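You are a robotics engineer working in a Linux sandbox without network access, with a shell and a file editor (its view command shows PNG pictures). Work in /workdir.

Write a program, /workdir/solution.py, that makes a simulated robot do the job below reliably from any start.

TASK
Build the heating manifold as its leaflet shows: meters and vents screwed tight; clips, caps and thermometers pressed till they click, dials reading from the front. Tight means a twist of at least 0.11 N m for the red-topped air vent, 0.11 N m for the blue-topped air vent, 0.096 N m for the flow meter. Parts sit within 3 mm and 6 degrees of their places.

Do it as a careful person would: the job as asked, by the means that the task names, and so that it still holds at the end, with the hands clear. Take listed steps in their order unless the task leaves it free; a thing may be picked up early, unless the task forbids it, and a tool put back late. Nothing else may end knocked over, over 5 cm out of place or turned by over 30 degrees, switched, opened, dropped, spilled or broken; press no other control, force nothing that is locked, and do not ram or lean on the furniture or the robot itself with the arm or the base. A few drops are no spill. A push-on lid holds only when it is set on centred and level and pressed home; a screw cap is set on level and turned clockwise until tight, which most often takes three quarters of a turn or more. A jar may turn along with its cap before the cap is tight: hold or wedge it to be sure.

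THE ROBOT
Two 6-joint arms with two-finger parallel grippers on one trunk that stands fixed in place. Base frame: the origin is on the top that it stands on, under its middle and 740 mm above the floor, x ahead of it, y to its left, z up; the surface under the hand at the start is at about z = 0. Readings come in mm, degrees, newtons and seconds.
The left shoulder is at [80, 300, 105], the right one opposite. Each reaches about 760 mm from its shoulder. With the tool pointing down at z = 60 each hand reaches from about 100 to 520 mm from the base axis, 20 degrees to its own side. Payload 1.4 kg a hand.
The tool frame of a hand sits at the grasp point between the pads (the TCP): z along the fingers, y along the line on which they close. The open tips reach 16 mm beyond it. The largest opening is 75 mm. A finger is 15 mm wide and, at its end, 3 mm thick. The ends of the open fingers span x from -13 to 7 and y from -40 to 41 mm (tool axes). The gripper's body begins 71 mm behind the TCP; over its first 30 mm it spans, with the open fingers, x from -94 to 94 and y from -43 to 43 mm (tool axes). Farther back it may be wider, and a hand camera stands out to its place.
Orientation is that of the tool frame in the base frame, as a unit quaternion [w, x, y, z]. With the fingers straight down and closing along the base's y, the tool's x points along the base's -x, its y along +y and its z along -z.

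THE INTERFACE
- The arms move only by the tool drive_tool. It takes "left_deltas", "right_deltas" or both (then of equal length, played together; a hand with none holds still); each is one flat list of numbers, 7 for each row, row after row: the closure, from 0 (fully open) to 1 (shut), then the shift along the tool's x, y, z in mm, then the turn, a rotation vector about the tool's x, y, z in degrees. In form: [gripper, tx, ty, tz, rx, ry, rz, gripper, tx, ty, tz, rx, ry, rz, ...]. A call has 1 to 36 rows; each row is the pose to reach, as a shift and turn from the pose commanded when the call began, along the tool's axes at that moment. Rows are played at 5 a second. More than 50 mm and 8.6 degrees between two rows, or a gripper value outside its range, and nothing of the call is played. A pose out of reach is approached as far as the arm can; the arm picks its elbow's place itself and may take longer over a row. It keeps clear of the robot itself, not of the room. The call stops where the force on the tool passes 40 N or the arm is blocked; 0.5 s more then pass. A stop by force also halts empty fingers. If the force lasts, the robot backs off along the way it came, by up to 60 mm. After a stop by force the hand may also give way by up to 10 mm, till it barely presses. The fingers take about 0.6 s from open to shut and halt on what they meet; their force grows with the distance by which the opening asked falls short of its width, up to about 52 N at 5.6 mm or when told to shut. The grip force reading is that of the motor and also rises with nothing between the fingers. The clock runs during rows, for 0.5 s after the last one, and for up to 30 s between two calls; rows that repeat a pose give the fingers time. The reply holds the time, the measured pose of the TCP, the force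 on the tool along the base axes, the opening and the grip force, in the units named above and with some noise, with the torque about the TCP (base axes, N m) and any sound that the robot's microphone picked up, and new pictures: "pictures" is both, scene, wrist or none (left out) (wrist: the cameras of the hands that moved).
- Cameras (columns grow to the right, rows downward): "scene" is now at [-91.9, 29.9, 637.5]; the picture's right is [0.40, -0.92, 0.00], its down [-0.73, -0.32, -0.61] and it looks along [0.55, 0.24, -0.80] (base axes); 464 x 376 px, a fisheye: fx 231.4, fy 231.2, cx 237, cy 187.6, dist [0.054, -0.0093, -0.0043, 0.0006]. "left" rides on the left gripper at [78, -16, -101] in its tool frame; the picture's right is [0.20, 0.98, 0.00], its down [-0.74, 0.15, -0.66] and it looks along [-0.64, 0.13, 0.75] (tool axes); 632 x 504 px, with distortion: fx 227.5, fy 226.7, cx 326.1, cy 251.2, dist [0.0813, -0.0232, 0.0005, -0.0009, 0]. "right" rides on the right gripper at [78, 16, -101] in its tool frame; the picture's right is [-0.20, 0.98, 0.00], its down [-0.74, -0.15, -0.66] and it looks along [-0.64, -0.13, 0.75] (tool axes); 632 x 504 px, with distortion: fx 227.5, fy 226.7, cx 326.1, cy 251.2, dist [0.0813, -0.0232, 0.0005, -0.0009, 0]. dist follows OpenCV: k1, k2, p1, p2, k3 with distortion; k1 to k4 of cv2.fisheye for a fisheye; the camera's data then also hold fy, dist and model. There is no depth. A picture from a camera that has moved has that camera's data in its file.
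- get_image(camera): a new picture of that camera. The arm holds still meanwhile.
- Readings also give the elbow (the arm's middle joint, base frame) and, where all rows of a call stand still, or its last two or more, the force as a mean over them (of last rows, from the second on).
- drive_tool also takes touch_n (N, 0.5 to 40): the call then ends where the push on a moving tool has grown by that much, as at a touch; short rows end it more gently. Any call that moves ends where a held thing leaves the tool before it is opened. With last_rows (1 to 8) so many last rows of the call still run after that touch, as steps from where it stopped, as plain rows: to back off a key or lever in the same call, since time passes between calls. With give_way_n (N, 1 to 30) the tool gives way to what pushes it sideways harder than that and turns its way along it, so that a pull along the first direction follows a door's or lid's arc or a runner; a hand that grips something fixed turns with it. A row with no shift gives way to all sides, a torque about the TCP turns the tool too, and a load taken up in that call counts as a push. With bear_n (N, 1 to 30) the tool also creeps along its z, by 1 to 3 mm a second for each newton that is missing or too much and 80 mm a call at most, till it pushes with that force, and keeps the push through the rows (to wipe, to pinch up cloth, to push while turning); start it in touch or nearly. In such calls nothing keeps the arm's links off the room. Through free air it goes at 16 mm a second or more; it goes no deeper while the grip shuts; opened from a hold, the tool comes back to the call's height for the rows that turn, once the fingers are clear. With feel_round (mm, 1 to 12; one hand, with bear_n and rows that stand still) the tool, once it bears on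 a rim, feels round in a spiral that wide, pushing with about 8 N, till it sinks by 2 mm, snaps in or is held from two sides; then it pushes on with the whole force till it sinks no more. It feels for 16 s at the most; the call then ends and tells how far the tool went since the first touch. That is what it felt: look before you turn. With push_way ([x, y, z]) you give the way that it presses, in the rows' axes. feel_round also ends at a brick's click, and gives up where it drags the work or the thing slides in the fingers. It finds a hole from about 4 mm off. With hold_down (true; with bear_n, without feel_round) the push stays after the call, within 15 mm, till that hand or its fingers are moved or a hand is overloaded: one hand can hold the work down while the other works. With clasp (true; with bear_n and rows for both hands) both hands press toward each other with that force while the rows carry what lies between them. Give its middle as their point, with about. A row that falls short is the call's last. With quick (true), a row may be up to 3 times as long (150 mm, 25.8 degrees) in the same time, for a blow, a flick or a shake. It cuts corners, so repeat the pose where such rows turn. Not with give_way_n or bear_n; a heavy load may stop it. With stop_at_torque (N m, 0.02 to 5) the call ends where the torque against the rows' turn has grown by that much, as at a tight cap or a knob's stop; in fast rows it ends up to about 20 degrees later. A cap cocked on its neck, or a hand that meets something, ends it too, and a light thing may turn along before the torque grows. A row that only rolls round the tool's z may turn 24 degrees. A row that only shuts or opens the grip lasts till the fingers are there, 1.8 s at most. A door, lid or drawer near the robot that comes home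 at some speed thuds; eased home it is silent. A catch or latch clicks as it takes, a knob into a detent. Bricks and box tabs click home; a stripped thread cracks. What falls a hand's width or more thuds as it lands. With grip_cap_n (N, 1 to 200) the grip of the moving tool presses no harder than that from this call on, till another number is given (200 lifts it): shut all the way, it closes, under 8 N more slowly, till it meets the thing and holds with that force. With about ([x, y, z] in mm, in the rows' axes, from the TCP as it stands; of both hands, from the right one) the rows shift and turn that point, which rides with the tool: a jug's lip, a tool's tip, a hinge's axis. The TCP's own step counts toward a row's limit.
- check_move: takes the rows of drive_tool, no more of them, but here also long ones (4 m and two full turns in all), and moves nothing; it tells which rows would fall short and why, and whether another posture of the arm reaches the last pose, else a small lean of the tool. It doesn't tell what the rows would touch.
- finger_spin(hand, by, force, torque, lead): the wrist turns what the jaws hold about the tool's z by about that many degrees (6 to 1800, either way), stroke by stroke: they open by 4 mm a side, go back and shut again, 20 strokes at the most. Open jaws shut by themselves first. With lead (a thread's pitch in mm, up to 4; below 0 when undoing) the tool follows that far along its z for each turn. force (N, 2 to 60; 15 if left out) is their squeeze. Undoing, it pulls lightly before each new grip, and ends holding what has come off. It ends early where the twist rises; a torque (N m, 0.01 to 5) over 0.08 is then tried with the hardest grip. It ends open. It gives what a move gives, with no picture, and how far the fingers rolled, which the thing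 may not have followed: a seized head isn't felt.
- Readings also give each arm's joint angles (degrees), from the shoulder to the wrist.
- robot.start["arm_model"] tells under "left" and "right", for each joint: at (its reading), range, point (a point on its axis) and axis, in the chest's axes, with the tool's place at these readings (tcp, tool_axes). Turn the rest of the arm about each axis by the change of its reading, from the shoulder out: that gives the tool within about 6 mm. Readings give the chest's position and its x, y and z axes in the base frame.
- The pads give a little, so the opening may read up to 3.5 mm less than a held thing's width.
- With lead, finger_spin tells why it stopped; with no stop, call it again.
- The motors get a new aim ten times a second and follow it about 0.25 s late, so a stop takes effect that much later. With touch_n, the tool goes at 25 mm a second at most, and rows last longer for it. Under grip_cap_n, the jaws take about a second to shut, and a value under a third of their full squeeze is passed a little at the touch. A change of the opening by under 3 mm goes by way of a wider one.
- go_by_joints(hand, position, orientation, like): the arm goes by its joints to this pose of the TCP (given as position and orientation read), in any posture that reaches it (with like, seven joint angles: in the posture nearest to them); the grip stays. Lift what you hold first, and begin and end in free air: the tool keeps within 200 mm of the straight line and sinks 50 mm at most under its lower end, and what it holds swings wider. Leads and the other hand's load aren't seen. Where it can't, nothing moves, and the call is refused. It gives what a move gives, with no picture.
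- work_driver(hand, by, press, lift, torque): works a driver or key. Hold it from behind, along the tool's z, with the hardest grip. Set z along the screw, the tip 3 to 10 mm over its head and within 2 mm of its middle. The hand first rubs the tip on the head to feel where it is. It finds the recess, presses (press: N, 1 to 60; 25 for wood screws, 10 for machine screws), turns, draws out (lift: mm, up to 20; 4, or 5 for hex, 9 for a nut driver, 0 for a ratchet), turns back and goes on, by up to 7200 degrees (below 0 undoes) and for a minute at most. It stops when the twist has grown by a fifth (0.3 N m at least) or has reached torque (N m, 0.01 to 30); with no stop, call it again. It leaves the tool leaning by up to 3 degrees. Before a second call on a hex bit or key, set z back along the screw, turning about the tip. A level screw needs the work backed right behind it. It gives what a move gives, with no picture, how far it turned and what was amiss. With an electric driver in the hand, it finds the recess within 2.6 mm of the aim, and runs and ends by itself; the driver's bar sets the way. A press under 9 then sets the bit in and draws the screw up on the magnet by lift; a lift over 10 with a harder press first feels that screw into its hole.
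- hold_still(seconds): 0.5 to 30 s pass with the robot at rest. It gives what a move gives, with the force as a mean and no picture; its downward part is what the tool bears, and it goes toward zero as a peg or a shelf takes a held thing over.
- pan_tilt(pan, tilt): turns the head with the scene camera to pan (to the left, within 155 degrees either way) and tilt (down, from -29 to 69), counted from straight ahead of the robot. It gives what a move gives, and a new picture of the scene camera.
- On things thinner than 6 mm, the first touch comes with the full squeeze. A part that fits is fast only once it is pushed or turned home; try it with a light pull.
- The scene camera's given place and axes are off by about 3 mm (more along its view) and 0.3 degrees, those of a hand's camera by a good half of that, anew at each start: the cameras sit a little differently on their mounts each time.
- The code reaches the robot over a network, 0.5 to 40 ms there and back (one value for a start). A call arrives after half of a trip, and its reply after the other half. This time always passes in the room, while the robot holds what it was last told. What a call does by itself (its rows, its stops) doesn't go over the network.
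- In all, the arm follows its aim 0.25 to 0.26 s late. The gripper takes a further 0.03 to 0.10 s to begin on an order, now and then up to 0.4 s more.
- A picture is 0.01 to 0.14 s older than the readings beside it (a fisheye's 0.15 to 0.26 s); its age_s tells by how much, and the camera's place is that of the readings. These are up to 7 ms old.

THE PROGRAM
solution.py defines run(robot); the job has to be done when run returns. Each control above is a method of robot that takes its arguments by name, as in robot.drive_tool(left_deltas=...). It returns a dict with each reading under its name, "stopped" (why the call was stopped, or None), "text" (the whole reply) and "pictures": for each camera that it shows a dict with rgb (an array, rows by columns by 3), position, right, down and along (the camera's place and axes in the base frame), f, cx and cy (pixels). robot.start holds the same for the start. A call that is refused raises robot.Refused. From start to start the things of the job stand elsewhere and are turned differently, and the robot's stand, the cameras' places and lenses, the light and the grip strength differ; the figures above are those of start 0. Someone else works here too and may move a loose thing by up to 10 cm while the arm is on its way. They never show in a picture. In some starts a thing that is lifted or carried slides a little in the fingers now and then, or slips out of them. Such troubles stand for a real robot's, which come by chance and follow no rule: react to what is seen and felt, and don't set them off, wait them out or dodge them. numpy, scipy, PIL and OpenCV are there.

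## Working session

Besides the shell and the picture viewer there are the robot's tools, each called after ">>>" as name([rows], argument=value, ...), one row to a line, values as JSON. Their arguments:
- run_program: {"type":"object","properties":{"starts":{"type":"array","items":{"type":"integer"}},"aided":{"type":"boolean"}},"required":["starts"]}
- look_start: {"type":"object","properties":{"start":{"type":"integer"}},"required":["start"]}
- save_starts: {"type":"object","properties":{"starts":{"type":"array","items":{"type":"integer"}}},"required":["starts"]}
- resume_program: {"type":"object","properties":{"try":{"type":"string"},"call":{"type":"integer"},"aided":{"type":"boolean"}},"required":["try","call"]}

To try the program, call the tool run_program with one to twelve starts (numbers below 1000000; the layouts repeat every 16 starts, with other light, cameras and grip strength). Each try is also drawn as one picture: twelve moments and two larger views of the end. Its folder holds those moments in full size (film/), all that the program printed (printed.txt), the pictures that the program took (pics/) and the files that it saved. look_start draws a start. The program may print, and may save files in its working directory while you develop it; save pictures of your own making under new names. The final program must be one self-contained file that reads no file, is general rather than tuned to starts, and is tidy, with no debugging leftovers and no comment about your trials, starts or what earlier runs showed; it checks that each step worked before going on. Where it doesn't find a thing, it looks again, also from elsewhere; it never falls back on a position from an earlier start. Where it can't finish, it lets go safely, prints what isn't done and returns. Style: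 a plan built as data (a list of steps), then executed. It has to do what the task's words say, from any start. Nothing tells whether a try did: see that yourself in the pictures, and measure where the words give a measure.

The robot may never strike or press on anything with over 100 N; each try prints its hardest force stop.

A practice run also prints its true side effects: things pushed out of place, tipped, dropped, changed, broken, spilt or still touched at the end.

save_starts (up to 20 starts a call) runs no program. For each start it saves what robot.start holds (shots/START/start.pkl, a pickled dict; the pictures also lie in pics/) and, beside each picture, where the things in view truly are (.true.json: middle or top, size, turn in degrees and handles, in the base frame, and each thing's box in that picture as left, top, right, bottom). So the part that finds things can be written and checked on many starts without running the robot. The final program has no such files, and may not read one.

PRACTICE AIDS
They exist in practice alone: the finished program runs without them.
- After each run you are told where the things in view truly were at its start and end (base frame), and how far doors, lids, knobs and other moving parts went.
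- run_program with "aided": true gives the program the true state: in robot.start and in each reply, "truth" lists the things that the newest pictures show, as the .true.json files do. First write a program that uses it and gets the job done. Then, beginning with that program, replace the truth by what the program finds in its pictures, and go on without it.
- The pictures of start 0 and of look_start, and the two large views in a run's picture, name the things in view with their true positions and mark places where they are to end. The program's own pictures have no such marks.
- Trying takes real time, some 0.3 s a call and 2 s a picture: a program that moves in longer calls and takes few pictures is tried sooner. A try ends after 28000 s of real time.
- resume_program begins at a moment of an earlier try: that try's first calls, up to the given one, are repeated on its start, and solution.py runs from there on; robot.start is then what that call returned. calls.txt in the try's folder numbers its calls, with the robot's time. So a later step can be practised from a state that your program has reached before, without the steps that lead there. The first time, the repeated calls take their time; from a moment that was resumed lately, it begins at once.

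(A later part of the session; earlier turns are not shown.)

```bash
cd /workdir; ls runs | tail -5; wc -l src/*.py dev/*.py; cat runs/017_start16/trace.txt | cut -c1-200 | head -80
```

```text
015_start4
015_start7
016_start4
017_start16
017_start17
   127 src/10_geometry.py
   147 src/20_shapes.py
    93 src/30_models.py
    77 src/35_kinds.py
   140 src/40_fit.py
   141 src/45_view.py
   189 src/50_kinematics.py
   150 src/60_arm.py
   153 src/65_world.py
   205 src/70_finding.py
   178 src/75_planning.py
   152 src/80_looking.py
    23 dev/aid.py
    12 dev/an1.py
    34 dev/armx.py
    41 dev/ba.py
    59 dev/cal1.py
    21 dev/cm1.py
    14 dev/data.py
    79 dev/dbg.py
    19 dev/err1.py
    43 dev/err2.py
    30 dev/ex1.py
    23 dev/ex10.py
    38 dev/ex11.py
    20 dev/ex12.py
    12 dev/ex13.py
    19 dev/ex2.py
    21 dev/ex3.py
    23 dev/ex4.py
    35 dev/ex5.py
    12 dev/ex6.py
    45 dev/ex7.py
    22 dev/ex8.py
    37 dev/ex9.py
    46 dev/exlib.py
    22 dev/f1.py
    71 dev/geo.py
    13 dev/lab1.py
    27 dev/lab2.py
    20 dev/lab3.py
    12 dev/lag1.py
    12 dev/lag2.py
    35 dev/lib.py
    11 dev/mo.py
    16 dev/mont.py
   136 dev/old80.py
    17 dev/ortho.py
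    25 dev/plate0.py
    29 dev/plate1.py
    30 dev/prof.py
     8 dev/s1.py
    17 dev/s2.py
    19 dev/sh.py
    13 dev/snapv.py
    26 dev/sv.py
    24 dev/sv2.py
    19 dev/t1.py
    16 dev/t2.py
     7 dev/t3.py
     2 dev/t4.py
    20 dev/t5.py
     8 dev/w3.py
    14 dev/w4.py
    18 dev/w5.py
    84 dev/world1.py
     9 dev/world2.py
    15 dev/world3.py
    15 dev/world4.py
  3290 total
22    offer red bar [363.0 609.0 42.0]  0.63 0.51
22    offer blue bar [262.0 720.0 37.0]  0.56 0.52
22    offer flow meter [397.0 -48.0 38.0]  0.72 0.74
22    offer flow meter [397.0 -110.0 38.0]  0.66 0.74
22    offer flow meter [398.0 14.0 38.0]  0.77 0.63
22    offer red thermometer [412.0 452.0 22.0]  0.85 0.85
22    offer red vent [640.0 -124.0 29.0]  0.87 0.73
22    offer valve cap [452.0 -103.0 32.0]  0.89 0.95
22    offer valve cap [455.0 -38.0 32.0]  0.91 0.94
22    offer valve cap [464.0 12.0 32.0]  0.82 0.93
22    offer blue thermometer [314.0 452.0 21.0]  0.81 0.89
22    offer clip [247.0 -101.0 42.0]  0.89 0.95
22    offer clip [262.0 13.0 42.0]  0.89 0.91
22    offer clip [262.0 -49.0 42.0]  0.76 0.93
22    offer clip [262.0 -173.0 42.0]  0.79 0.88
22    offer valve insert [166.0 311.0 14.0]  0.89 0.64
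22    offer valve insert [532.0 -78.0 10.0] lying 0.94 0.58
22    offer valve insert [222.0 -248.0 14.0]  0.91 0.69
22 hunt ['blue vent'] right [496.1 -434.0 196.9] 16
25    offer blue vent [324.0 -425.0 14.0] lying 0.26 0.21
25    offer blue vent [326.0 -434.0 14.0] lying 0.30 0.24
25    offer blue vent [326.0 -429.0 14.0] lying 0.29 0.23
25 hunt ['blue vent'] right [245.5 -49.6 203.0] 13
27    offer blue vent [120.0 -175.0 29.0]  0.81 0.69
27 done 99.80 31.63 []
27 mem 371
```

```bash
cd /workdir; cat src/10_geometry.py src/20_shapes.py src/30_models.py src/35_kinds.py
```

```text
import itertools
from dataclasses import dataclass

import cv2
import numpy as np
from scipy.linalg import block_diag
from scipy.spatial import ConvexHull
from scipy.spatial.transform import Rotation

# ---------------------------------------------------------------------------
# Geometry: lengths in mm, angles in degrees, poses as 4 x 4 matrices
# ---------------------------------------------------------------------------

RAD = np.pi / 180
EX, EY, EZ = np.eye(3)
DOWN = np.diag([-1.0, 1.0, -1.0])


def rot(vector):
    return cv2.Rodrigues(np.asarray(vector, float) * RAD)[0]


def rotvec(matrix):
    return Rotation.from_matrix(matrix).as_rotvec() / RAD


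def pose(place=(0, 0, 0), axes=np.eye(3)):
    out = np.eye(4)
    out[:3, :3], out[:3, 3] = axes, place
    return out


def inv(frame):
    return pose(-frame[:3, :3].T @ frame[:3, 3], frame[:3, :3].T)


def apply(frame, points):
    return np.asarray(points, float) @ frame[:3, :3].T + frame[:3, 3]


def moved(frame, twist):
    """The frame shifted, and turned about its own origin, along the outer axes."""
    turn = rot(twist[3:]) if len(twist) > 3 else np.eye(3)
    return pose(frame[:3, 3] + twist[:3], turn @ frame[:3, :3])


def twist_to(start, end):
    return np.r_[end[:3, 3] - start[:3, 3], rotvec(end[:3, :3] @ start[:3, :3].T)]


def norm(vector):
    return np.linalg.norm(vector, axis=-1)


def unit(vector):
    return vector / np.maximum(norm(vector), 1e-9)[..., None]


def heading(vector):
    return np.arctan2(vector[1], vector[0]) / RAD


def wrap(angle, period=360):
    return (angle + period / 2) % period - period / 2


def angle_between(a, b):
    return np.arctan2(norm(np.cross(a, b)), a @ b) / RAD


def swing(a, b):
    """The smallest rotation that takes direction a to direction b."""
    return rot(unit(np.cross(a, b) + 1e-8 * EX) * angle_between(a, b))


class Picture:
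    """A camera picture with its lens model."""

    def __init__(self, data):
        self.rgb = data["rgb"]
        self.size = np.array(self.rgb.shape[1::-1])
        self.focal = np.array([data["f"], data["fy"]])
        self.centre = np.array([data["cx"], data["cy"]])
        self.dist = np.array(data["dist"], float)
        self.fisheye = data["model"] == "fisheye"
        axes = np.array([data["right"], data["down"], data["along"]]).T
        self.given = pose(data["position"], Rotation.from_matrix(axes).as_matrix())
        self.pose = self.given
        self.smooth = cv2.GaussianBlur(self.rgb.astype(np.float32), (0, 0), 0.6)

    def project(self, points):
        local = (np.asarray(points, float) - self.pose[:3, 3]) @ self.pose[:3, :3]
        d = self.dist
        if self.fisheye:
            r = norm(local[..., :2]) + 1e-9
            t = np.arctan2(r, local[..., 2])
            flat = local[..., :2] * (t * np.polyval([*d[::-1], 1], t * t) / r)[..., None]
        else:
            flat = local[..., :2] / np.maximum(local[..., 2:], 1e-3)
            r2 = (flat ** 2).sum(-1, keepdims=True)
            skew = d[[3, 2]]
            radial = np.polyval([d[4], d[1], d[0], 1], np.minimum(r2, 3.2))
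            flat = flat * (radial + 2 * (flat @ skew)[..., None]) + r2 * skew
        return flat * self.focal + self.centre

    def rays(self, pixels):
        pixels = np.asarray(pixels, float).reshape(-1, 1, 2)
        lens = np.eye(3)
        lens[[0, 1], [0, 1]], lens[:2, 2] = self.focal, self.centre
        if self.fisheye:
            flat = cv2.fisheye.undistortPoints(pixels, lens, self.dist)
        else:
            flat = cv2.undistortPointsIter(pixels, lens, self.dist, None, None, (1, 12, 0))
        flat = flat.reshape(-1, 2)
        return unit(np.c_[flat, np.ones(len(flat))]) @ self.pose[:3, :3].T

    def on_level(self, pixels, z):
        rays = self.rays(pixels)
        return self.pose[:3, 3] + rays * ((z - self.pose[2, 3]) / rays[:, 2:])

    def inside(self, pixels, margin=3):
        return ((pixels > margin) & (pixels < self.size - 1 - margin)).all(-1)

    def colours(self, pixels):
        grid = pixels.astype(np.float32).reshape(len(pixels), -1, 2)
        out = cv2.remap(self.smooth, grid, None, cv2.INTER_LINEAR, borderMode=cv2.BORDER_REPLICATE)
        return out.reshape(pixels.shape[:-1] + (3,))


# ---------------------------------------------------------------------------
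# Shapes: convex solids and solids of revolution, their edges, and ray casting
# ---------------------------------------------------------------------------

TABLE, SLATE, WHITE, RED, BLUE, BLACK, WOOD, BARK, BRASS, STEEL, HAND = range(11)
COLOURS = np.array([[105, 130, 105], [75, 80, 85], [225, 225, 220], [200, 40, 35], [35, 80, 190],
                    [35, 35, 35], [215, 165, 105], [85, 60, 30], [140, 115, 55], [160, 160, 160],
                    [35, 35, 35]], float)


class Hull:
    """A convex solid."""

    def __init__(self, points, material, spacing=2.5):
        points = np.asarray(points, float)
        hull = ConvexHull(points)
        self.planes = hull.equations[np.unique(hull.equations.round(4), axis=0, return_index=True)[1]]
        self.material, self.corners = material, points
        self.centre = (points.min(0) + points.max(0)) / 2
        self.radius = norm(points - self.centre).max()
        edges = {}
        for i, others in enumerate(hull.neighbors):
            for j in others[others > i]:
                if hull.equations[i, :3] @ hull.equations[j, :3] < 0.9995:
                    edges[tuple(np.intersect1d(hull.simplices[i], hull.simplices[j]))] = i, j
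        rows = [np.zeros((0, 12))]
        for (a, b), (i, j) in sorted(edges.items()):
            along = points[b] - points[a]
            count = int(norm(along) / spacing - 0.0137)
            for k in range(count):
                rows.append(np.r_[points[a] + along * (k + 1) / (count + 1), unit(along) * spacing,
                                  hull.equations[i, :3], hull.equations[j, :3]][None])
        self.samples = np.vstack(rows)

    def edges(self, eye):
        """Points and steps along the edges, and which of them may show from the eye."""
        points, steps, first, second = np.split(self.samples, 4, axis=1)
        front = [((eye - points) * normal).sum(1) > 0 for normal in (first, second)]
        sharp = (first * second).sum(1) < 0.6
        return points, steps, (front[0] != front[1]) | (front[0] & sharp)

    def cast(self, eye, rays):
        slope = rays @ self.planes[:, :3].T
        depth = -(self.planes[:, :3] @ eye + self.planes[:, 3]) / np.where(slope == 0, 1e-12, slope)
        enter = np.where(slope < 0, depth, -np.inf).max(1)
        leave = np.where(slope >= 0, depth, np.inf).min(1)
        return np.where((enter < leave) & (enter > 0), enter, np.inf), self.material


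class Lathe:
    """A solid of revolution, from a profile of (radius, height, material of the stretch that follows)."""

    def __init__(self, profile, place=(0, 0, 0), axis=EZ):
        self.r, self.h, material = np.array(profile, float).T
        self.material = material[:-1].astype(int)
        self.frame = pose(place, swing(EZ, np.asarray(axis, float)))
        self.centre = apply(self.frame, EZ * (self.h.min() + self.h.max()) / 2)
        self.radius = np.hypot(self.r.max(), np.ptp(self.h) / 2)
        rims = []
        for r, h in zip(self.r, self.h):
            count = 4 * int(np.sqrt(r) * 2.13)
            for a in np.arange(count) * 2 * np.pi / max(count, 1):
                c, s = r * np.cos(a), r * np.sin(a)
                rims.append([c, s, h, -s * 2 * np.pi / count, c * 2 * np.pi / count, 0])
        self.rims = np.array(rims)
        self.corners = apply(self.frame, self.rims[::3, :3])
        flanks = []
        for i, rise in enumerate(np.diff(self.h)):
            count = int(rise / 1.83)
            for k in range(count):
                t, slope = (k + 0.5) / count, (self.r[i + 1] - self.r[i]) / rise
                flanks += [[self.r[i] + slope * rise * t, self.h[i] + rise * t, slope, rise / count, side]
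                           for side in (-1, 1)]
        self.flanks = np.array(flanks).reshape(-1, 5)

    def edges(self, eye):
        eye = apply(inv(self.frame), eye)
        r, h, slope, step, side = self.flanks.T
        cosine = (r + slope * (eye[2] - h)) / max(norm(eye[:2]), 1e-6)
        a = np.arctan2(eye[1], eye[0]) + side * np.arccos(np.clip(cosine, -1, 1))
        c, s = np.cos(a), np.sin(a)
        points = np.vstack([self.rims[:, :3], np.c_[r * c, r * s, h]])
        steps = np.vstack([self.rims[:, 3:], np.c_[slope * c, slope * s, np.ones(len(r))] * step[:, None]])
        shown = np.r_[np.ones(len(self.rims), bool), abs(cosine) < 1]
        return apply(self.frame, points), steps @ self.frame[:3, :3].T, shown

    def cast(self, eye, rays):
        eye, rays = apply(inv(self.frame), eye), rays @ self.frame[:3, :3]
        rise = np.diff(self.h)
        rise = np.where(abs(rise) < 0.01, 0.01, rise)
        slope = np.diff(self.r) / rise
        r0, dr = self.r[:-1] + slope * (eye[2] - self.h[:-1]), slope * rays[:, 2:]
        a = (rays[:, :2] ** 2).sum(1)[:, None] - dr ** 2
        b = (rays[:, :2] @ eye[:2])[:, None] - r0 * dr
        square = b * b - a * (eye[:2] @ eye[:2] - r0 ** 2)
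        best = np.full(a.shape, np.inf)
        for sign in (-1, 1):
            depth = (sign * np.sqrt(abs(square)) - b) / np.where(a == 0, 1e-12, a)
            t = (eye[2] + depth * rays[:, 2:] - self.h[:-1]) / rise
            best = np.where((square >= 0) & (t >= 0) & (t <= 1) & (depth > 0), np.minimum(best, depth), best)
        return best.min(1), self.material[best.argmin(1)]


def box(xs, ys, zs, material, spacing=2.5):
    return Hull(list(itertools.product(xs, ys, zs)), material, spacing)


def beam(xs, half, z, fillet, material):
    """A square beam along x with rounded long edges."""
    corners = [(a * (half - fillet + fillet * np.cos(t)), z + b * (half - fillet + fillet * np.sin(t)))
               for a in (-1, 1) for b in (-1, 1) for t in np.linspace(0, np.pi / 2, 4)]
    return Hull([(x, *corner) for x in xs for corner in corners], material, 3.5)


class Body:
    """A shape (a list of solids) at a pose."""

    def __init__(self, shape, frame, held=False):
        self.shape, self.pose, self.held = shape, frame, held

    def corners(self):
        return np.vstack([solid.corners for solid in self.shape])

    def edges(self, eye):
        eye = apply(inv(self.pose), eye)
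        points, steps, shown = map(np.concatenate, zip(*[solid.edges(eye) for solid in self.shape]))
        return apply(self.pose, points), steps @ self.pose[:3, :3].T, shown


def cast(bodies, eye, rays):
    """Depth, material and index of the body that each ray meets first; the table is the background."""
    depth = np.full(len(rays), np.inf)
    material, index = np.full(len(rays), TABLE), np.full(len(rays), -1)
    for i, body in enumerate(bodies):
        origin, local = apply(inv(body.pose), eye), rays @ body.pose[:3, :3]
        for solid in body.shape:
            way = solid.centre - origin
            near = np.flatnonzero(way @ way - (local @ way) ** 2 < solid.radius ** 2 + 1)
            if len(near):
                found, stuff = solid.cast(origin, local[near])
                closer = found < depth[near]
                near = near[closer]
                depth[near], index[near] = found[closer], i
                material[near] = np.broadcast_to(stuff, closer.shape)[closer]
    return depth, material, index


# ---------------------------------------------------------------------------
# The kit and the hand, as shapes with their origin at the foot
# ---------------------------------------------------------------------------

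PLATE_SIZE, PLATE_TOP, TRAY_TOP, DIAL_TOP = (190, 290), 7.8, 17.0, 33.0


def plate_shape():
    solids = [box((-95, 95), (-145, 145), (0, 7.8), SLATE, 5.1), box((-92.6, -79.4), (-55, 55), (7.8, 8), WHITE)]
    for y in (-85, 85):
        solids.append(box((-77.6, 77.6), (y - 13.8, y + 13.8), (7.8, 19.5), STEEL, 3.5))
    for x, colour in ((48, RED), (-48, BLUE)):
        solids.append(box((x - 12, x + 12), (108, 138), (7.8, 8), colour))
        for side in (-1, 1):
            solids.append(Lathe([(17.3, 7.8, WHITE), (17.3, 22.5, WHITE), (14, 20.5, WHITE), (14, 7.8, WHITE)],
                                (x, side * 50, 0)))
            solids.append(box((x - 16.6, x + 16.6), (side * 76.3, side * 93.7), (19.5, 30), BLACK))
            solids += [box((x + a * 16.8, x + a * 25.1), (side * 85 + b * 11.7, side * 85 + b * 13.8),
                           (19.5, 29.4), STEEL, 2) for a in (-1, 1) for b in (-1, 1)]
    return solids


def tray_shape(length, width, holes):
    xs, ys = (-length / 2, length / 2), (-width / 2, width / 2)
    solids = [box(xs, ys, (TRAY_TOP - 0.1, TRAY_TOP), WOOD, 6.1), box(xs, ys, (0, TRAY_TOP - 0.1), BARK, 6.1)]
    return solids + [Lathe([(r, TRAY_TOP + 0.05, BARK), (0, TRAY_TOP + 0.05, BARK)], (x, y, 0))
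                     for x, y, r in holes]


def tube(outer, inner, low, high, x, floor=51.1):
    return Lathe([(outer, low, BRASS), (outer, high, BRASS), (inner, high, BRASS), (inner, floor, BRASS),
                  (0, floor, BRASS)], (x, 0, 0))


def bar_shape(colour):
    solids = [beam((-104.5, 104.5), 16, 35, 2.5, STEEL), beam((-136.4, -105), 16, 35, 2.5, BRASS),
              beam((105, 136.4), 16, 35, 2.5, BRASS), beam((-139, -136.4), 16, 35, 2.5, colour),
              Lathe([(16.7, 139, colour), (16.7, 147.5, colour), (0, 147.5, colour)], (0, 0, 35), -EX),
              Lathe([(12.5, 136.4, BRASS), (12.5, 144.7, BRASS), (0, 144.7, BRASS)], (0, 0, 35), EX),
              box((-55, 55), (-16.2, -15), (28, 42), colour), tube(8.6, 6, 51, 74, -121), tube(10.3, 7.3, 51, 61, 121)]
    for x in (-50, 0, 50):
        solids.append(Lathe([(0, 0, BRASS), (11, 0, BRASS), (11, 19, BRASS)], (x, 0, 0)))
        if colour == RED:
            solids.append(tube(12, 8.3, 51, 61, x))
        else:
            solids += [Lathe([(16, 51, BRASS), (16, 57, BRASS), (12.6, 57, BRASS)], (x, 0, 0)), tube(12.6, 9, 57, 66, x)]
    return solids


def clip_shape():
    bridge = [(x, side * y, z) for x in (-9, 9) for side in (-1, 1) for y, z in ((22.4, 44.7), (19.2, 49.8))]
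    return [Hull(bridge, BLACK)] + [box((-9, 9), (side * 17.8, side * 22.4), (0, 44.7), BLACK) for side in (-1, 1)]


def vent_shape(colour):
    return [Lathe([(0, 0, BRASS), (5.5, 0, BRASS), (5.5, 8, BRASS), (9.4, 8, BRASS), (9.4, 14.6, BRASS),
                   (13.9, 17.6, BRASS), (13.9, 48, BRASS), (12.3, 49.2, colour), (12.3, 51.7, colour),
                   (4.4, 51.7, colour), (4.4, 58.7, colour), (0, 58.7, colour)])]


def dial_shape(colour):
    return [Lathe([(0, 0, BRASS), (4.5, 0, BRASS), (4.5, 21, colour), (19.9, 21, colour), (19.9, DIAL_TOP, colour),
                   (17.5, DIAL_TOP, WHITE), (0, DIAL_TOP, WHITE)])]


METER_SHAPE = [Lathe([(0, 0, BRASS), (6.7, 0, BRASS), (6.7, 7.8, BRASS), (9.8, 7.8, BRASS), (9.8, 14.4, RED),
                      (10.8, 14.4, RED), (10.8, 27.5, RED), (6.6, 27.5, WHITE), (6.6, 54.6, WHITE), (5.5, 57.1, WHITE),
                      (0, 57.1, WHITE)])]
INSERT_SHAPE = [Lathe([(0, 0, BRASS), (7.6, 0, BRASS), (7.6, 10.9, BRASS), (9.2, 10.9, BRASS), (9.2, 22.3, BRASS),
                       (4, 22.3, STEEL), (1.7, 23, STEEL), (1.7, 28.4, STEEL), (0, 28.4, STEEL)])]
CAP_SHAPE = [Lathe([(0, 0, BLUE), (16, 0, BLUE), (16, 24.9, BLUE), (13.6, 29.7, BLUE), (0, 29.7, BLUE)])]

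# Holes in the trays: x, y and radius.
BAR_HOLES = [(x, y, 12.5) for x in (-50, 0, 50) for y in (0, 80)] + [(x, -78, 5.5) for x in (-50, 50)]
PART_HOLES = [(x, y, 8.4) for x in (-30, 35) for y in (93, 31, -31)] + [(x, -93, 6.5) for x in (35, 102)]
PLATE_SHAPE = plate_shape()
TRAYS = [((300, 230), BAR_HOLES), ((280, 250), PART_HOLES)]

# A finger by its sections: z, the x of its back edge, and the y of its inner and outer face.
FINGER = np.array([(16, -4, 0, 2.8), (-15, -31, 0.3, 8), (-38, -52, 1.6, 16), (-62, -94, 3, 24), (-75, -94, 3, 24)])
FINGER_FRONT = 6.7


def finger_shape(side):
    corners = [[(x, side * y, z) for x in (back, FINGER_FRONT) for y in (inner, outer)]
               for z, back, inner, outer in FINGER]
    return [Hull(a + b, HAND) for a, b in zip(corners, corners[1:])]


FINGER_SHAPES = {side: finger_shape(side) for side in (-1, 1)}
PALM_SHAPE = [box((-94, 8), (-45, 45), (-105, -70), HAND), Lathe([(32, -200, HAND), (32, -105, HAND)], (-44, 0, 0))]


# ---------------------------------------------------------------------------
# Kinds of parts: how each may rest and be gripped
# ---------------------------------------------------------------------------

TILTS = np.arange(-105, 106, 7.5)


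def about_z(angle):
    return pose(axes=rot(EZ * angle))


def resting(height, turn=(0, 0, 0), middle=0.0):
    """A part's pose over a point of a level surface; the point of its axis at middle is at that height."""
    return pose(EZ * height, rot(turn)) @ pose(-EZ * middle)


class Grip:
    """A way to hold a part: the fingertips at a point of it, turned about its axis and tilted."""

    def __init__(self, point, width, spin, tilt, depth, cost):
        self.point, self.width, self.tilt, self.depth = np.array(point, float), width, tilt, depth
        self.frame = pose(point, rot(EZ * spin) @ rot(-EY * tilt) @ DOWN) @ pose(-EZ * depth)
        self.cost = cost + ((tilt - 12) / 25) ** 2


def grips(point, width, spins=(0,), tilts=TILTS, depth=8.0, cost=0.0):
    return [Grip(point, width, spin, tilt, depth, cost) for spin in spins for tilt in tilts]


class Kind:
    """A kind of part, of which the kit has count. It looks the same at so many turns about its z, sinks so far
    into a tray's hole, and is spotted by its signs: a point of it for each telling material."""

    def __init__(self, name, count, shape, turns, signs, holds, rests=(), sink=0.0, load=0.0):
        self.name, self.count, self.shape, self.signs = name, count, shape, signs
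        self.grips, self.sink, self.load = holds, sink, load
        self.turns = np.array([about_z(360 * i / turns) for i in range(turns)])
        self.round = turns > 2
        self.rests = [np.eye(4), *rests]
        self.outline = Body(shape, np.eye(4)).edges(EZ * 1e3)[0]
        self.middle = (self.outline.min(0) + self.outline.max(0)) / 2
        self.radius = norm(self.outline - self.middle).max()
        self.hull = self.outline[np.unique(np.round(self.outline / 5), axis=0, return_index=True)[1]]


def bar_kind(name, colour):
    holds = grips((0, 0, 36), 32, (0, 180), np.arange(-15, 23, 7.5), 3)
    return Kind(name, 1, bar_shape(colour), 1, {colour: (-143, 0, 38)}, holds, sink=12, load=0.5)


def vent_kind(name, colour):
    holds = grips((0, 0, 37), 27) + grips((0, 0, 44), 27, cost=0.5)
    signs = {colour: (0, 0, 53), BRASS: (0, 0, 32)}
    return Kind(name, 1, vent_shape(colour), 24, signs, holds, [resting(13.9, (0, 90, 0), 30)], 8)


def dial_kind(name, colour):
    holds = grips((0, 0, 27), 40, np.arange(0, 360, 15), np.arange(-45, 61, 15))
    return Kind(name, 1, dial_shape(colour), 1, {colour: (0, 0, 28)}, holds, sink=12)


RED_BAR, BLUE_BAR = bar_kind("red bar", RED), bar_kind("blue bar", BLUE)
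RED_VENT, BLUE_VENT = vent_kind("red vent", RED), vent_kind("blue vent", BLUE)
RED_DIAL, BLUE_DIAL = dial_kind("red thermometer", RED), dial_kind("blue thermometer", BLUE)
CLIP = Kind("clip", 4, clip_shape(), 2, {BLACK: (0, 0, 35)},
            grips((0, 0, 33), 45, depth=3) + grips((0, 0, 42), 45, cost=1) + grips((0, 20, 36), 18, (90, 270), cost=6),
            [resting(22.4, (90, 0, 0), 25), resting(9, (0, 90, 0), 25), resting(24.8, (180, 0, 0), 25)])
METER = Kind("flow meter", 3, METER_SHAPE, 24, {RED: (0, 0, 21)},
             grips((0, 0, 21), 21, depth=9) + grips((0, 0, 42), 13, cost=1.5), [resting(10.7, (0, 95, 0), 27.4)], 8)
INSERT = Kind("valve insert", 3, INSERT_SHAPE, 24, {BRASS: (0, 0, 15)}, grips((0, 0, 18), 19, depth=12),
              [resting(9.5, (0, 81, 0), 11.3)], 11.3)
CAP = Kind("valve cap", 3, CAP_SHAPE, 24, {BLUE: (0, 0, 17)}, grips((0, 0, 17), 32, depth=9),
           [resting(16, (0, 90, 0), 15), resting(15, (180, 0, 0), 15)])
BARS, VENTS, DIALS = [RED_BAR, BLUE_BAR], [RED_VENT, BLUE_VENT], [RED_DIAL, BLUE_DIAL]
KINDS = [*BARS, CLIP, METER, INSERT, CAP, *VENTS, *DIALS]
```

```bash
cd /workdir; cat src/40_fit.py src/45_view.py
```

```text
# ---------------------------------------------------------------------------
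# Fitting shapes to the edges in a picture
# ---------------------------------------------------------------------------

OPPONENT = np.array([[1, 1, 1], [3, -3, 0], [1.7, 1.7, -3.4]]) / 3


class Edges:
    """The visible edge points of some bodies in a picture, with the picture's edges found near them."""

    def __init__(self, picture, measured, others):
        eye = picture.pose[:3, 3]
        bodies = list(measured) + list(others)
        found = [body.edges(eye) for body in measured]
        points, steps, shown = map(np.concatenate, zip(*found))
        owner = np.concatenate([np.full(len(f[0]), i) for i, f in enumerate(found)])
        pixels = picture.project(points)
        along = (picture.project(points + steps * 0.01) - pixels) * 100
        keep = np.flatnonzero(shown & picture.inside(pixels, 4) & (norm(along) > 0.4))
        reach = norm(points[keep] - eye)
        keep = keep[cast(bodies, eye, unit(points[keep] - eye))[0] > reach - 0.6]
        normals = unit(along[keep])[:, ::-1] * [1, -1]
        sides = np.zeros((2, 0), int)
        if len(keep):
            beside = np.vstack([pixels[keep] - 1.3 * normals, pixels[keep] + 1.3 * normals])
            sides = cast(bodies, eye, picture.rays(beside))[1].reshape(2, -1)
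        useful = (sides[0] != sides[1]) | np.isin(sides[0], (BRASS, STEEL))
        keep, self.normals, self.sides = keep[useful], normals[useful], sides[:, useful]
        self.picture, self.index = picture, keep
        self.points, self.pixels, self.owner = points[keep], pixels[keep], owner[keep]
        self.close = norm(self.points - eye) < 165
        self.weights = np.minimum(norm(along[keep]) / 4, 1) * np.where(self.sides[0] == self.sides[1], 0.5, 1)
        self.slopes = np.stack([((picture.project(self.points + 0.01 * axis) - self.pixels)
                                 * self.normals).sum(1) * 100 for axis in np.eye(3)], 1)

    def jacobian(self, origin):
        """Pixels across each edge for each mm and degree of a motion about the origin."""
        return np.c_[self.slopes, np.cross(self.points - origin, self.slopes) * RAD]

    def search(self, reach, count):
        """Finds the strongest fitting edges within reach pixels across each point."""
        offsets = np.arange(-reach - 2, reach + 3.0)
        line = self.pixels[:, None] + offsets[:, None] * self.normals[:, None]
        along = self.normals[:, None, ::-1] * [1, -1]
        colour = sum(self.picture.colours(line + k * along) for k in (-1, 0, 1)) / 3 @ OPPONENT.T
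        change = colour[:, 2:] - colour[:, :-2]
        expected = (COLOURS[self.sides[1]] - COLOURS[self.sides[0]]) @ OPPONENT.T
        shiny = np.isin(self.sides, (BRASS, STEEL)).any(0) & ~np.isin(self.sides, (BLACK, HAND)).any(0)
        expected[:, 0] *= np.where(shiny, 0, 1)
        size = norm(change)
        agree = (change * unit(expected)[:, None]).sum(-1) / (size + 1e-6)
        agree = np.where(shiny[:, None], np.clip(0.8 + 2 * agree * (norm(expected) > 25)[:, None], 0, 1),
                         np.clip(2.5 * agree - 0.5, 0, 1))
        agree = np.maximum(agree, 0.7 * self.close[:, None])
        contrast = size / (colour[:, 1:-1, 0] + 40)
        strength = agree * contrast ** 2 / (contrast ** 2 + 0.12 ** 2) * self.picture.inside(line[:, 1:-1], 1)
        low, mid, high = size[:, :-2], size[:, 1:-1], size[:, 2:]
        strength = np.where((mid >= low) & (mid > high), strength[:, 1:-1], 0)
        places = offsets[2:-2] + 0.5 * (high - low) / np.maximum(2 * mid - low - high, 1e-6)
        order = np.argsort(-strength, axis=1)[:, :count]
        self.strengths = np.take_along_axis(strength, order, 1)
        self.places = np.where(self.strengths > 0, np.take_along_axis(places, order, 1), 1e3)

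    def match(self, shifts, blur):
        """For the points shifted so far: how well each meets an edge, and where that edge lies."""
        near = self.strengths * np.exp(-0.5 * ((self.places - shifts[..., None]) / blur) ** 2)
        total = near.sum(-1)
        return total, (near * self.places).sum(-1) / (total + 1e-12)

    def score(self, shifts, blur):
        near = self.strengths * np.exp(-0.5 * ((self.places - shifts[..., None]) / blur) ** 2)
        return np.log1p(near.max(-1) / 0.25) @ self.weights

    def normal_equations(self, jacobian, shifts, blur):
        total, places = self.match(shifts, blur)
        weights = self.weights * total / (total + 0.2) / (1.5 * blur) ** 2
        return (jacobian.T * weights) @ jacobian, jacobian.T @ (weights * places)


def best_alignment(edges, jacobian, offset, wide):
    """The step in the unknowns (of unit prior spread, now at offset) that lays the points on the edges."""
    size = len(offset)
    starts = [np.zeros(size)]
    if wide > 2:
        random = np.random.default_rng(0)
        mean, root = -offset, np.eye(size)
        for blur in np.geomspace(max(wide / 3, 1.5), 1.5, 4):
            draws = mean + random.standard_normal((300, size)) @ root.T
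            merit = edges.score((draws @ jacobian.T).astype(np.float32), blur) - ((draws + offset) ** 2).sum(1)
            best = draws[np.argsort(-merit)[:24]]
            starts += list(best[:2])
            mean = best[:8].mean(0)
            root = np.linalg.cholesky(np.cov(best.T).reshape(size, size) + 1e-4 * np.eye(size))
    results = []
    for step in starts:
        for blur in (2.0, 1.6, 1.3, 1.0, 1.0, 0.8, 0.8, 0.7, 0.7)[0 if wide > 1 else 3:]:
            lhs, rhs = edges.normal_equations(jacobian, jacobian @ step, blur)
            step = np.linalg.solve(lhs + np.eye(size), rhs - offset)
        results.append((edges.score(jacobian @ step, 0.9) - ((step + offset) ** 2).sum(), step, lhs))
    return max(results, key=lambda result: result[0])[1:]


def fit(picture, measured, others=(), camera_spread=None, spreads=(), rounds=3):
    """Moves the camera and the first measured bodies so that the bodies' edges meet those of the picture.

    A spread is a 6 x n matrix whose columns are the one-sigma twists that are allowed. Held bodies ride
    with the camera. Returns the unknowns, the information gained on them and each body's edge support.
    """
    camera_spread = np.zeros((6, 0)) if camera_spread is None else camera_spread
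    bounds = np.cumsum([0, camera_spread.shape[1]] + [spread.shape[1] for spread in spreads])
    state, gained = np.zeros(bounds[-1]), np.zeros((bounds[-1],) * 2)
    support = np.zeros((len(measured), 2))
    riders = [body for body in [*measured, *others] if body.held]
    for turn in range(rounds):
        edges = Edges(picture, measured, others)
        if len(edges.points) < 8:
            break
        fixed = np.array([not body.held for body in measured])[edges.owner]
        blocks = [-edges.jacobian(picture.pose[:3, 3]) @ camera_spread * fixed[:, None]]
        blocks += [edges.jacobian(measured[i].pose[:3, 3]) @ spread * (edges.owner == i)[:, None]
                   for i, spread in enumerate(spreads)]
        jacobian = np.hstack(blocks)
        wide = np.percentile(norm(jacobian), 80) if turn == 0 else norm(last_shifts[None])[0]
        edges.search(int(np.clip(2.5 * wide + 3, 4, 45)), 3 if wide < 2 else 7)
        step, gained = best_alignment(edges, jacobian, state, wide if turn == 0 else min(wide, 2))
        state = state + step
        last_shifts = jacobian @ step / np.sqrt(len(jacobian))
        camera = moved(picture.pose, camera_spread @ step[:bounds[1]])
        for i, spread in enumerate(spreads):
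            measured[i].pose = moved(measured[i].pose, spread @ step[bounds[i + 1]:bounds[i + 2]])
        for body in riders:
            body.pose = camera @ inv(picture.pose) @ body.pose
        picture.pose = camera
        met = np.minimum(edges.match(jacobian @ step, 1.0)[0], 1) * edges.weights
        support = np.stack([np.bincount(edges.owner, w, len(measured)) for w in (met, edges.weights)], 1)
        if norm(last_shifts) < 0.5:
            break
    return state, gained, support[:, 0] / (support[:, 1] + 1e-6), support[:, 1]


# ---------------------------------------------------------------------------
# Telling materials by their colour
# ---------------------------------------------------------------------------

# The shades of each material as a mixture of Gaussians over log brightness, log red/green and log blue/green,
# all relative to the table: weight, mean and the lower triangle of the covariance's root, in hundredths.
SHADES = [
    (TABLE, 95, 0, 0, 0, 19, -1, 2, 1, 0, 3), (TABLE, 5, -45, 2, 0, 24, 0, 3, 0, -1, 3),
    (SLATE, 95, -25, 6, 19, 23, 0, 3, 1, -1, 3), (SLATE, 5, -86, 7, 12, 32, 0, 6, 1, 0, 5),
    (WHITE, 54, 8, 15, 9, 51, -2, 3, 2, -2, 4), (WHITE, 46, 44, 15, 10, 31, -7, 6, 7, -4, 6),
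    (RED, 64, -91, 131, -22, 37, -9, 20, 8, 4, 11), (RED, 36, -22, 121, 3, 27, -12, 18, 3, -2, 3),
    (BLUE, 52, -8, -42, 78, 22, 5, 15, -6, -8, 7), (BLUE, 48, -82, -19, 74, 26, -4, 18, 2, -11, 6),
    (BLACK, 45, -45, 16, 14, 23, -1, 2, 1, -1, 2), (BLACK, 44, -121, 27, -3, 38, -1, 7, 1, -8, 6),
    (BLACK, 11, -147, 45, -35, 27, -2, 8, 0, -12, 10),
    (WOOD, 86, 28, 32, -24, 20, -3, 6, 3, -5, 5), (WOOD, 14, -28, 39, -27, 37, -1, 4, 0, -3, 6),
    (BARK, 54, -98, 36, -29, 26, 0, 6, -1, -4, 5), (BARK, 46, -85, 42, -33, 32, -4, 5, 8, -9, 10),
    (BRASS, 47, -22, 29, -30, 41, -6, 7, 13, -8, 9), (BRASS, 31, -82, 13, -31, 31, 1, 6, -7, 3, 15),
    (BRASS, 22, -61, 54, -59, 27, -4, 6, 4, -3, 10),
    (STEEL, 66, 34, 13, 13, 29, -2, 4, 2, -3, 3), (STEEL, 34, -58, 18, 4, 44, 6, 8, -8, -10, 5)]
SURE = 25


def likelihoods(picture):
    """For each material, each pixel's log likelihood in tenths. The table, the greenest thing, sets the balance."""
    logs = np.log(picture.smooth + 8)
    shade = np.stack([logs.mean(-1), logs[..., 0] - logs[..., 1], logs[..., 2] - logs[..., 1]], -1)
    sample = shade[::4, ::4].reshape(-1, 3)
    green = -sample[:, 1] - 0.6 * sample[:, 2]
    shade -= np.median(sample[green > np.percentile(green, 96) - 0.08], 0)
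    density = np.full((len(COLOURS), *shade.shape[:2]), 0.03, np.float32)
    for material, weight, *numbers in SHADES:
        root = np.zeros((3, 3), np.float32)
        root[np.tril_indices(3)] = np.array(numbers[3:]) / 100
        white = (shade - np.float32(numbers[:3]) / 100) @ np.linalg.inv(root).T
        distance = np.minimum(np.einsum("...i,...i", white, white), 60)
        density[material] += np.exp(-distance / 2) * np.float32(weight / 1575 / np.linalg.det(root))
    return np.rint(10 * np.log(density)).astype(np.int8)


class View:
    """A located picture beside a drawing of what is known to be in it."""

    def __init__(self, picture, robot):
        self.picture, self.robot, self.likes = picture, robot, likelihoods(picture)
        self.best, self.expected = self.likes.max(0), self.likes[TABLE].copy()
        self.depth, self.taken = np.full(self.best.shape, np.inf, np.float32), np.zeros(self.best.shape, bool)
        for body in robot:
            self.draw(body, 2)
        self.masked = cv2.dilate(np.uint8(np.isfinite(self.depth)), np.ones((7, 7))) > 0
        self.masked |= picture.rgb.max(-1) < 4

    @property
    def eye(self):
        return self.picture.pose[:3, 3]

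    def scale(self, point):
        """Pixels for each mm at a point."""
        return self.picture.focal[0] / norm(point - self.eye)

    def covered(self, body, stride=None):
        """The pixels that a body covers, its depth and material there, and the area that each stands for."""
        outline = self.picture.project(apply(body.pose, body.corners()))
        low = np.clip(outline.min(0) - 4, 0, self.picture.size).astype(int)
        high = np.clip(outline.max(0) + 5, 0, self.picture.size).astype(int)
        stride = stride or max(1, int(np.sqrt((high - low).prod() / (300 + 60 * len(body.shape)))))
        pixels = np.mgrid[low[0]:high[0]:stride, low[1]:high[1]:stride].reshape(2, -1).T
        depth, material, _ = cast([body], self.eye, self.picture.rays(pixels) if len(pixels) else np.zeros((0, 3)))
        hit = np.isfinite(depth)
        return pixels[hit], depth[hit], material[hit], stride ** 2

    def shows(self, point):
        """The scale at which a point shows; zero if it is hidden or out of the picture."""
        pixel = self.picture.project(point)
        if not self.picture.inside(pixel, 8) or (point - self.eye) @ self.picture.pose[:3, 2] < 0:
            return 0
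        u, v = pixel.astype(int)
        return self.scale(point) * (not self.masked[v, u] and self.depth[v, u] > norm(point - self.eye) - 25)

    def draw(self, body, stride=1):
        pixels, depth, material, _ = self.covered(body, stride)
        nearer = depth < self.depth[pixels[:, 1], pixels[:, 0]]
        u, v = pixels[nearer].T
        self.depth[v, u], self.expected[v, u] = depth[nearer], self.likes[material[nearer], v, u]
        self.taken[v, u] = ~np.isin(material[nearer], (SLATE, WOOD, BARK))

    def reset(self, bodies, field):
        """Draws the known things afresh. Where a pixel looks beyond the field, nothing in it counts as new."""
        self.depth[:], self.expected[:], self.taken[:] = np.inf, self.likes[TABLE], False
        rays = self.picture.rays(np.mgrid[1:self.picture.size[0]:2, 1:self.picture.size[1]:2].T)
        ground = self.eye + rays * self.eye[2] / np.maximum(-rays[:, 2:], 1e-3)
        beyond = ~field[cells_of(ground)].reshape(self.picture.size[::-1] // 2).repeat(2, 0).repeat(2, 1)
        self.expected[beyond] = self.best[beyond]
        for body in bodies:
            self.draw(body)

    def gains(self, part, shifts=np.zeros((1, 3))):
        """For each shift of a part: how much better it explains the picture, and how much of it would show."""
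        pixels, depth, material, area = self.covered(part)
        places = part.middle + shifts
        offsets = np.rint(self.picture.project(places) - self.picture.project(part.middle)).astype(int)
        farther = norm(places - self.eye) - norm(part.middle - self.eye)
        u, v = pixels[:, 0] + offsets[:, :1], pixels[:, 1] + offsets[:, 1:]
        shown = (u >= 0) & (v >= 0) & (u < self.picture.size[0]) & (v < self.picture.size[1])
        u, v = u * shown, v * shown
        shown &= ~self.masked[v, u] & (depth + farther[:, None] < self.depth[v, u] + 3)
        gain = np.clip(self.likes[material, v, u] - self.expected[v, u], -SURE, SURE)
        return np.stack([(gain * shown).sum(1) / SURE, shown.sum(1)]) * area / self.scale(part.middle)

    def odd(self, material, u=slice(None), v=slice(None)):
        """Whether pixels show this material where bare ground was expected."""
        like = self.likes[material, v, u]
        return (like - self.expected[v, u] > 12) & (like > self.best[v, u] - 20) & ~(self.masked | self.taken)[v, u]

    def patches(self, material):
        """The middles of the odd patches of a material, and their radii in pixels."""
        odd = cv2.medianBlur(np.uint8(self.odd(material)), 3)
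        radius = cv2.GaussianBlur(cv2.distanceTransform(odd, cv2.DIST_L2, 3), (0, 0), 1)
        v, u = np.nonzero((radius > 0.9) & (radius == cv2.dilate(radius, np.ones((11, 11)))))
        return np.c_[u, v], radius[v, u]


# The ink on a thermometer's face: radius, angle and weight of the hub, the needle, the numerals and the unit.
DIAL_INK = np.array([(0, 0, 1.5), *[(r, 157.5, 1) for r in (3, 5.5, 8, 10.5, 13)],
                     (9.7, 225, 0.6), (9.7, 90, 1), (9.7, 22.5, 1), (9.7, -45, 1), (10.3, 272, 1.5)])


def dial_spin(picture, dial):
    """By how much a thermometer's face is turned from the pose it is thought to have."""
    face = np.dstack([*(np.mgrid[-80:81, -80:81] / 4), np.full((161, 161), DIAL_TOP)])
    ink = -picture.colours(picture.project(apply(dial.pose, face))).min(-1)
    ink = cv2.GaussianBlur(ink, (0, 0), 3.2)
    ink = np.minimum(ink - np.median(ink[30:130, 30:130]), 90)
    spins = np.arange(-180, 180, 0.5)
    radius, angle, weight = DIAL_INK.T
    angles = (angle + spins[:, None]) * RAD
    marks = np.dstack([np.cos(angles), np.sin(angles)]) * radius[:, None] * 4 + 80
    scores = [cv2.remap(ink, np.float32(marks + shift)[..., ::-1].copy(), None, cv2.INTER_LINEAR) @ weight
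              for shift in itertools.product(range(-4, 5), repeat=2)]
    return spins[np.max(scores, 0).argmax()]
```

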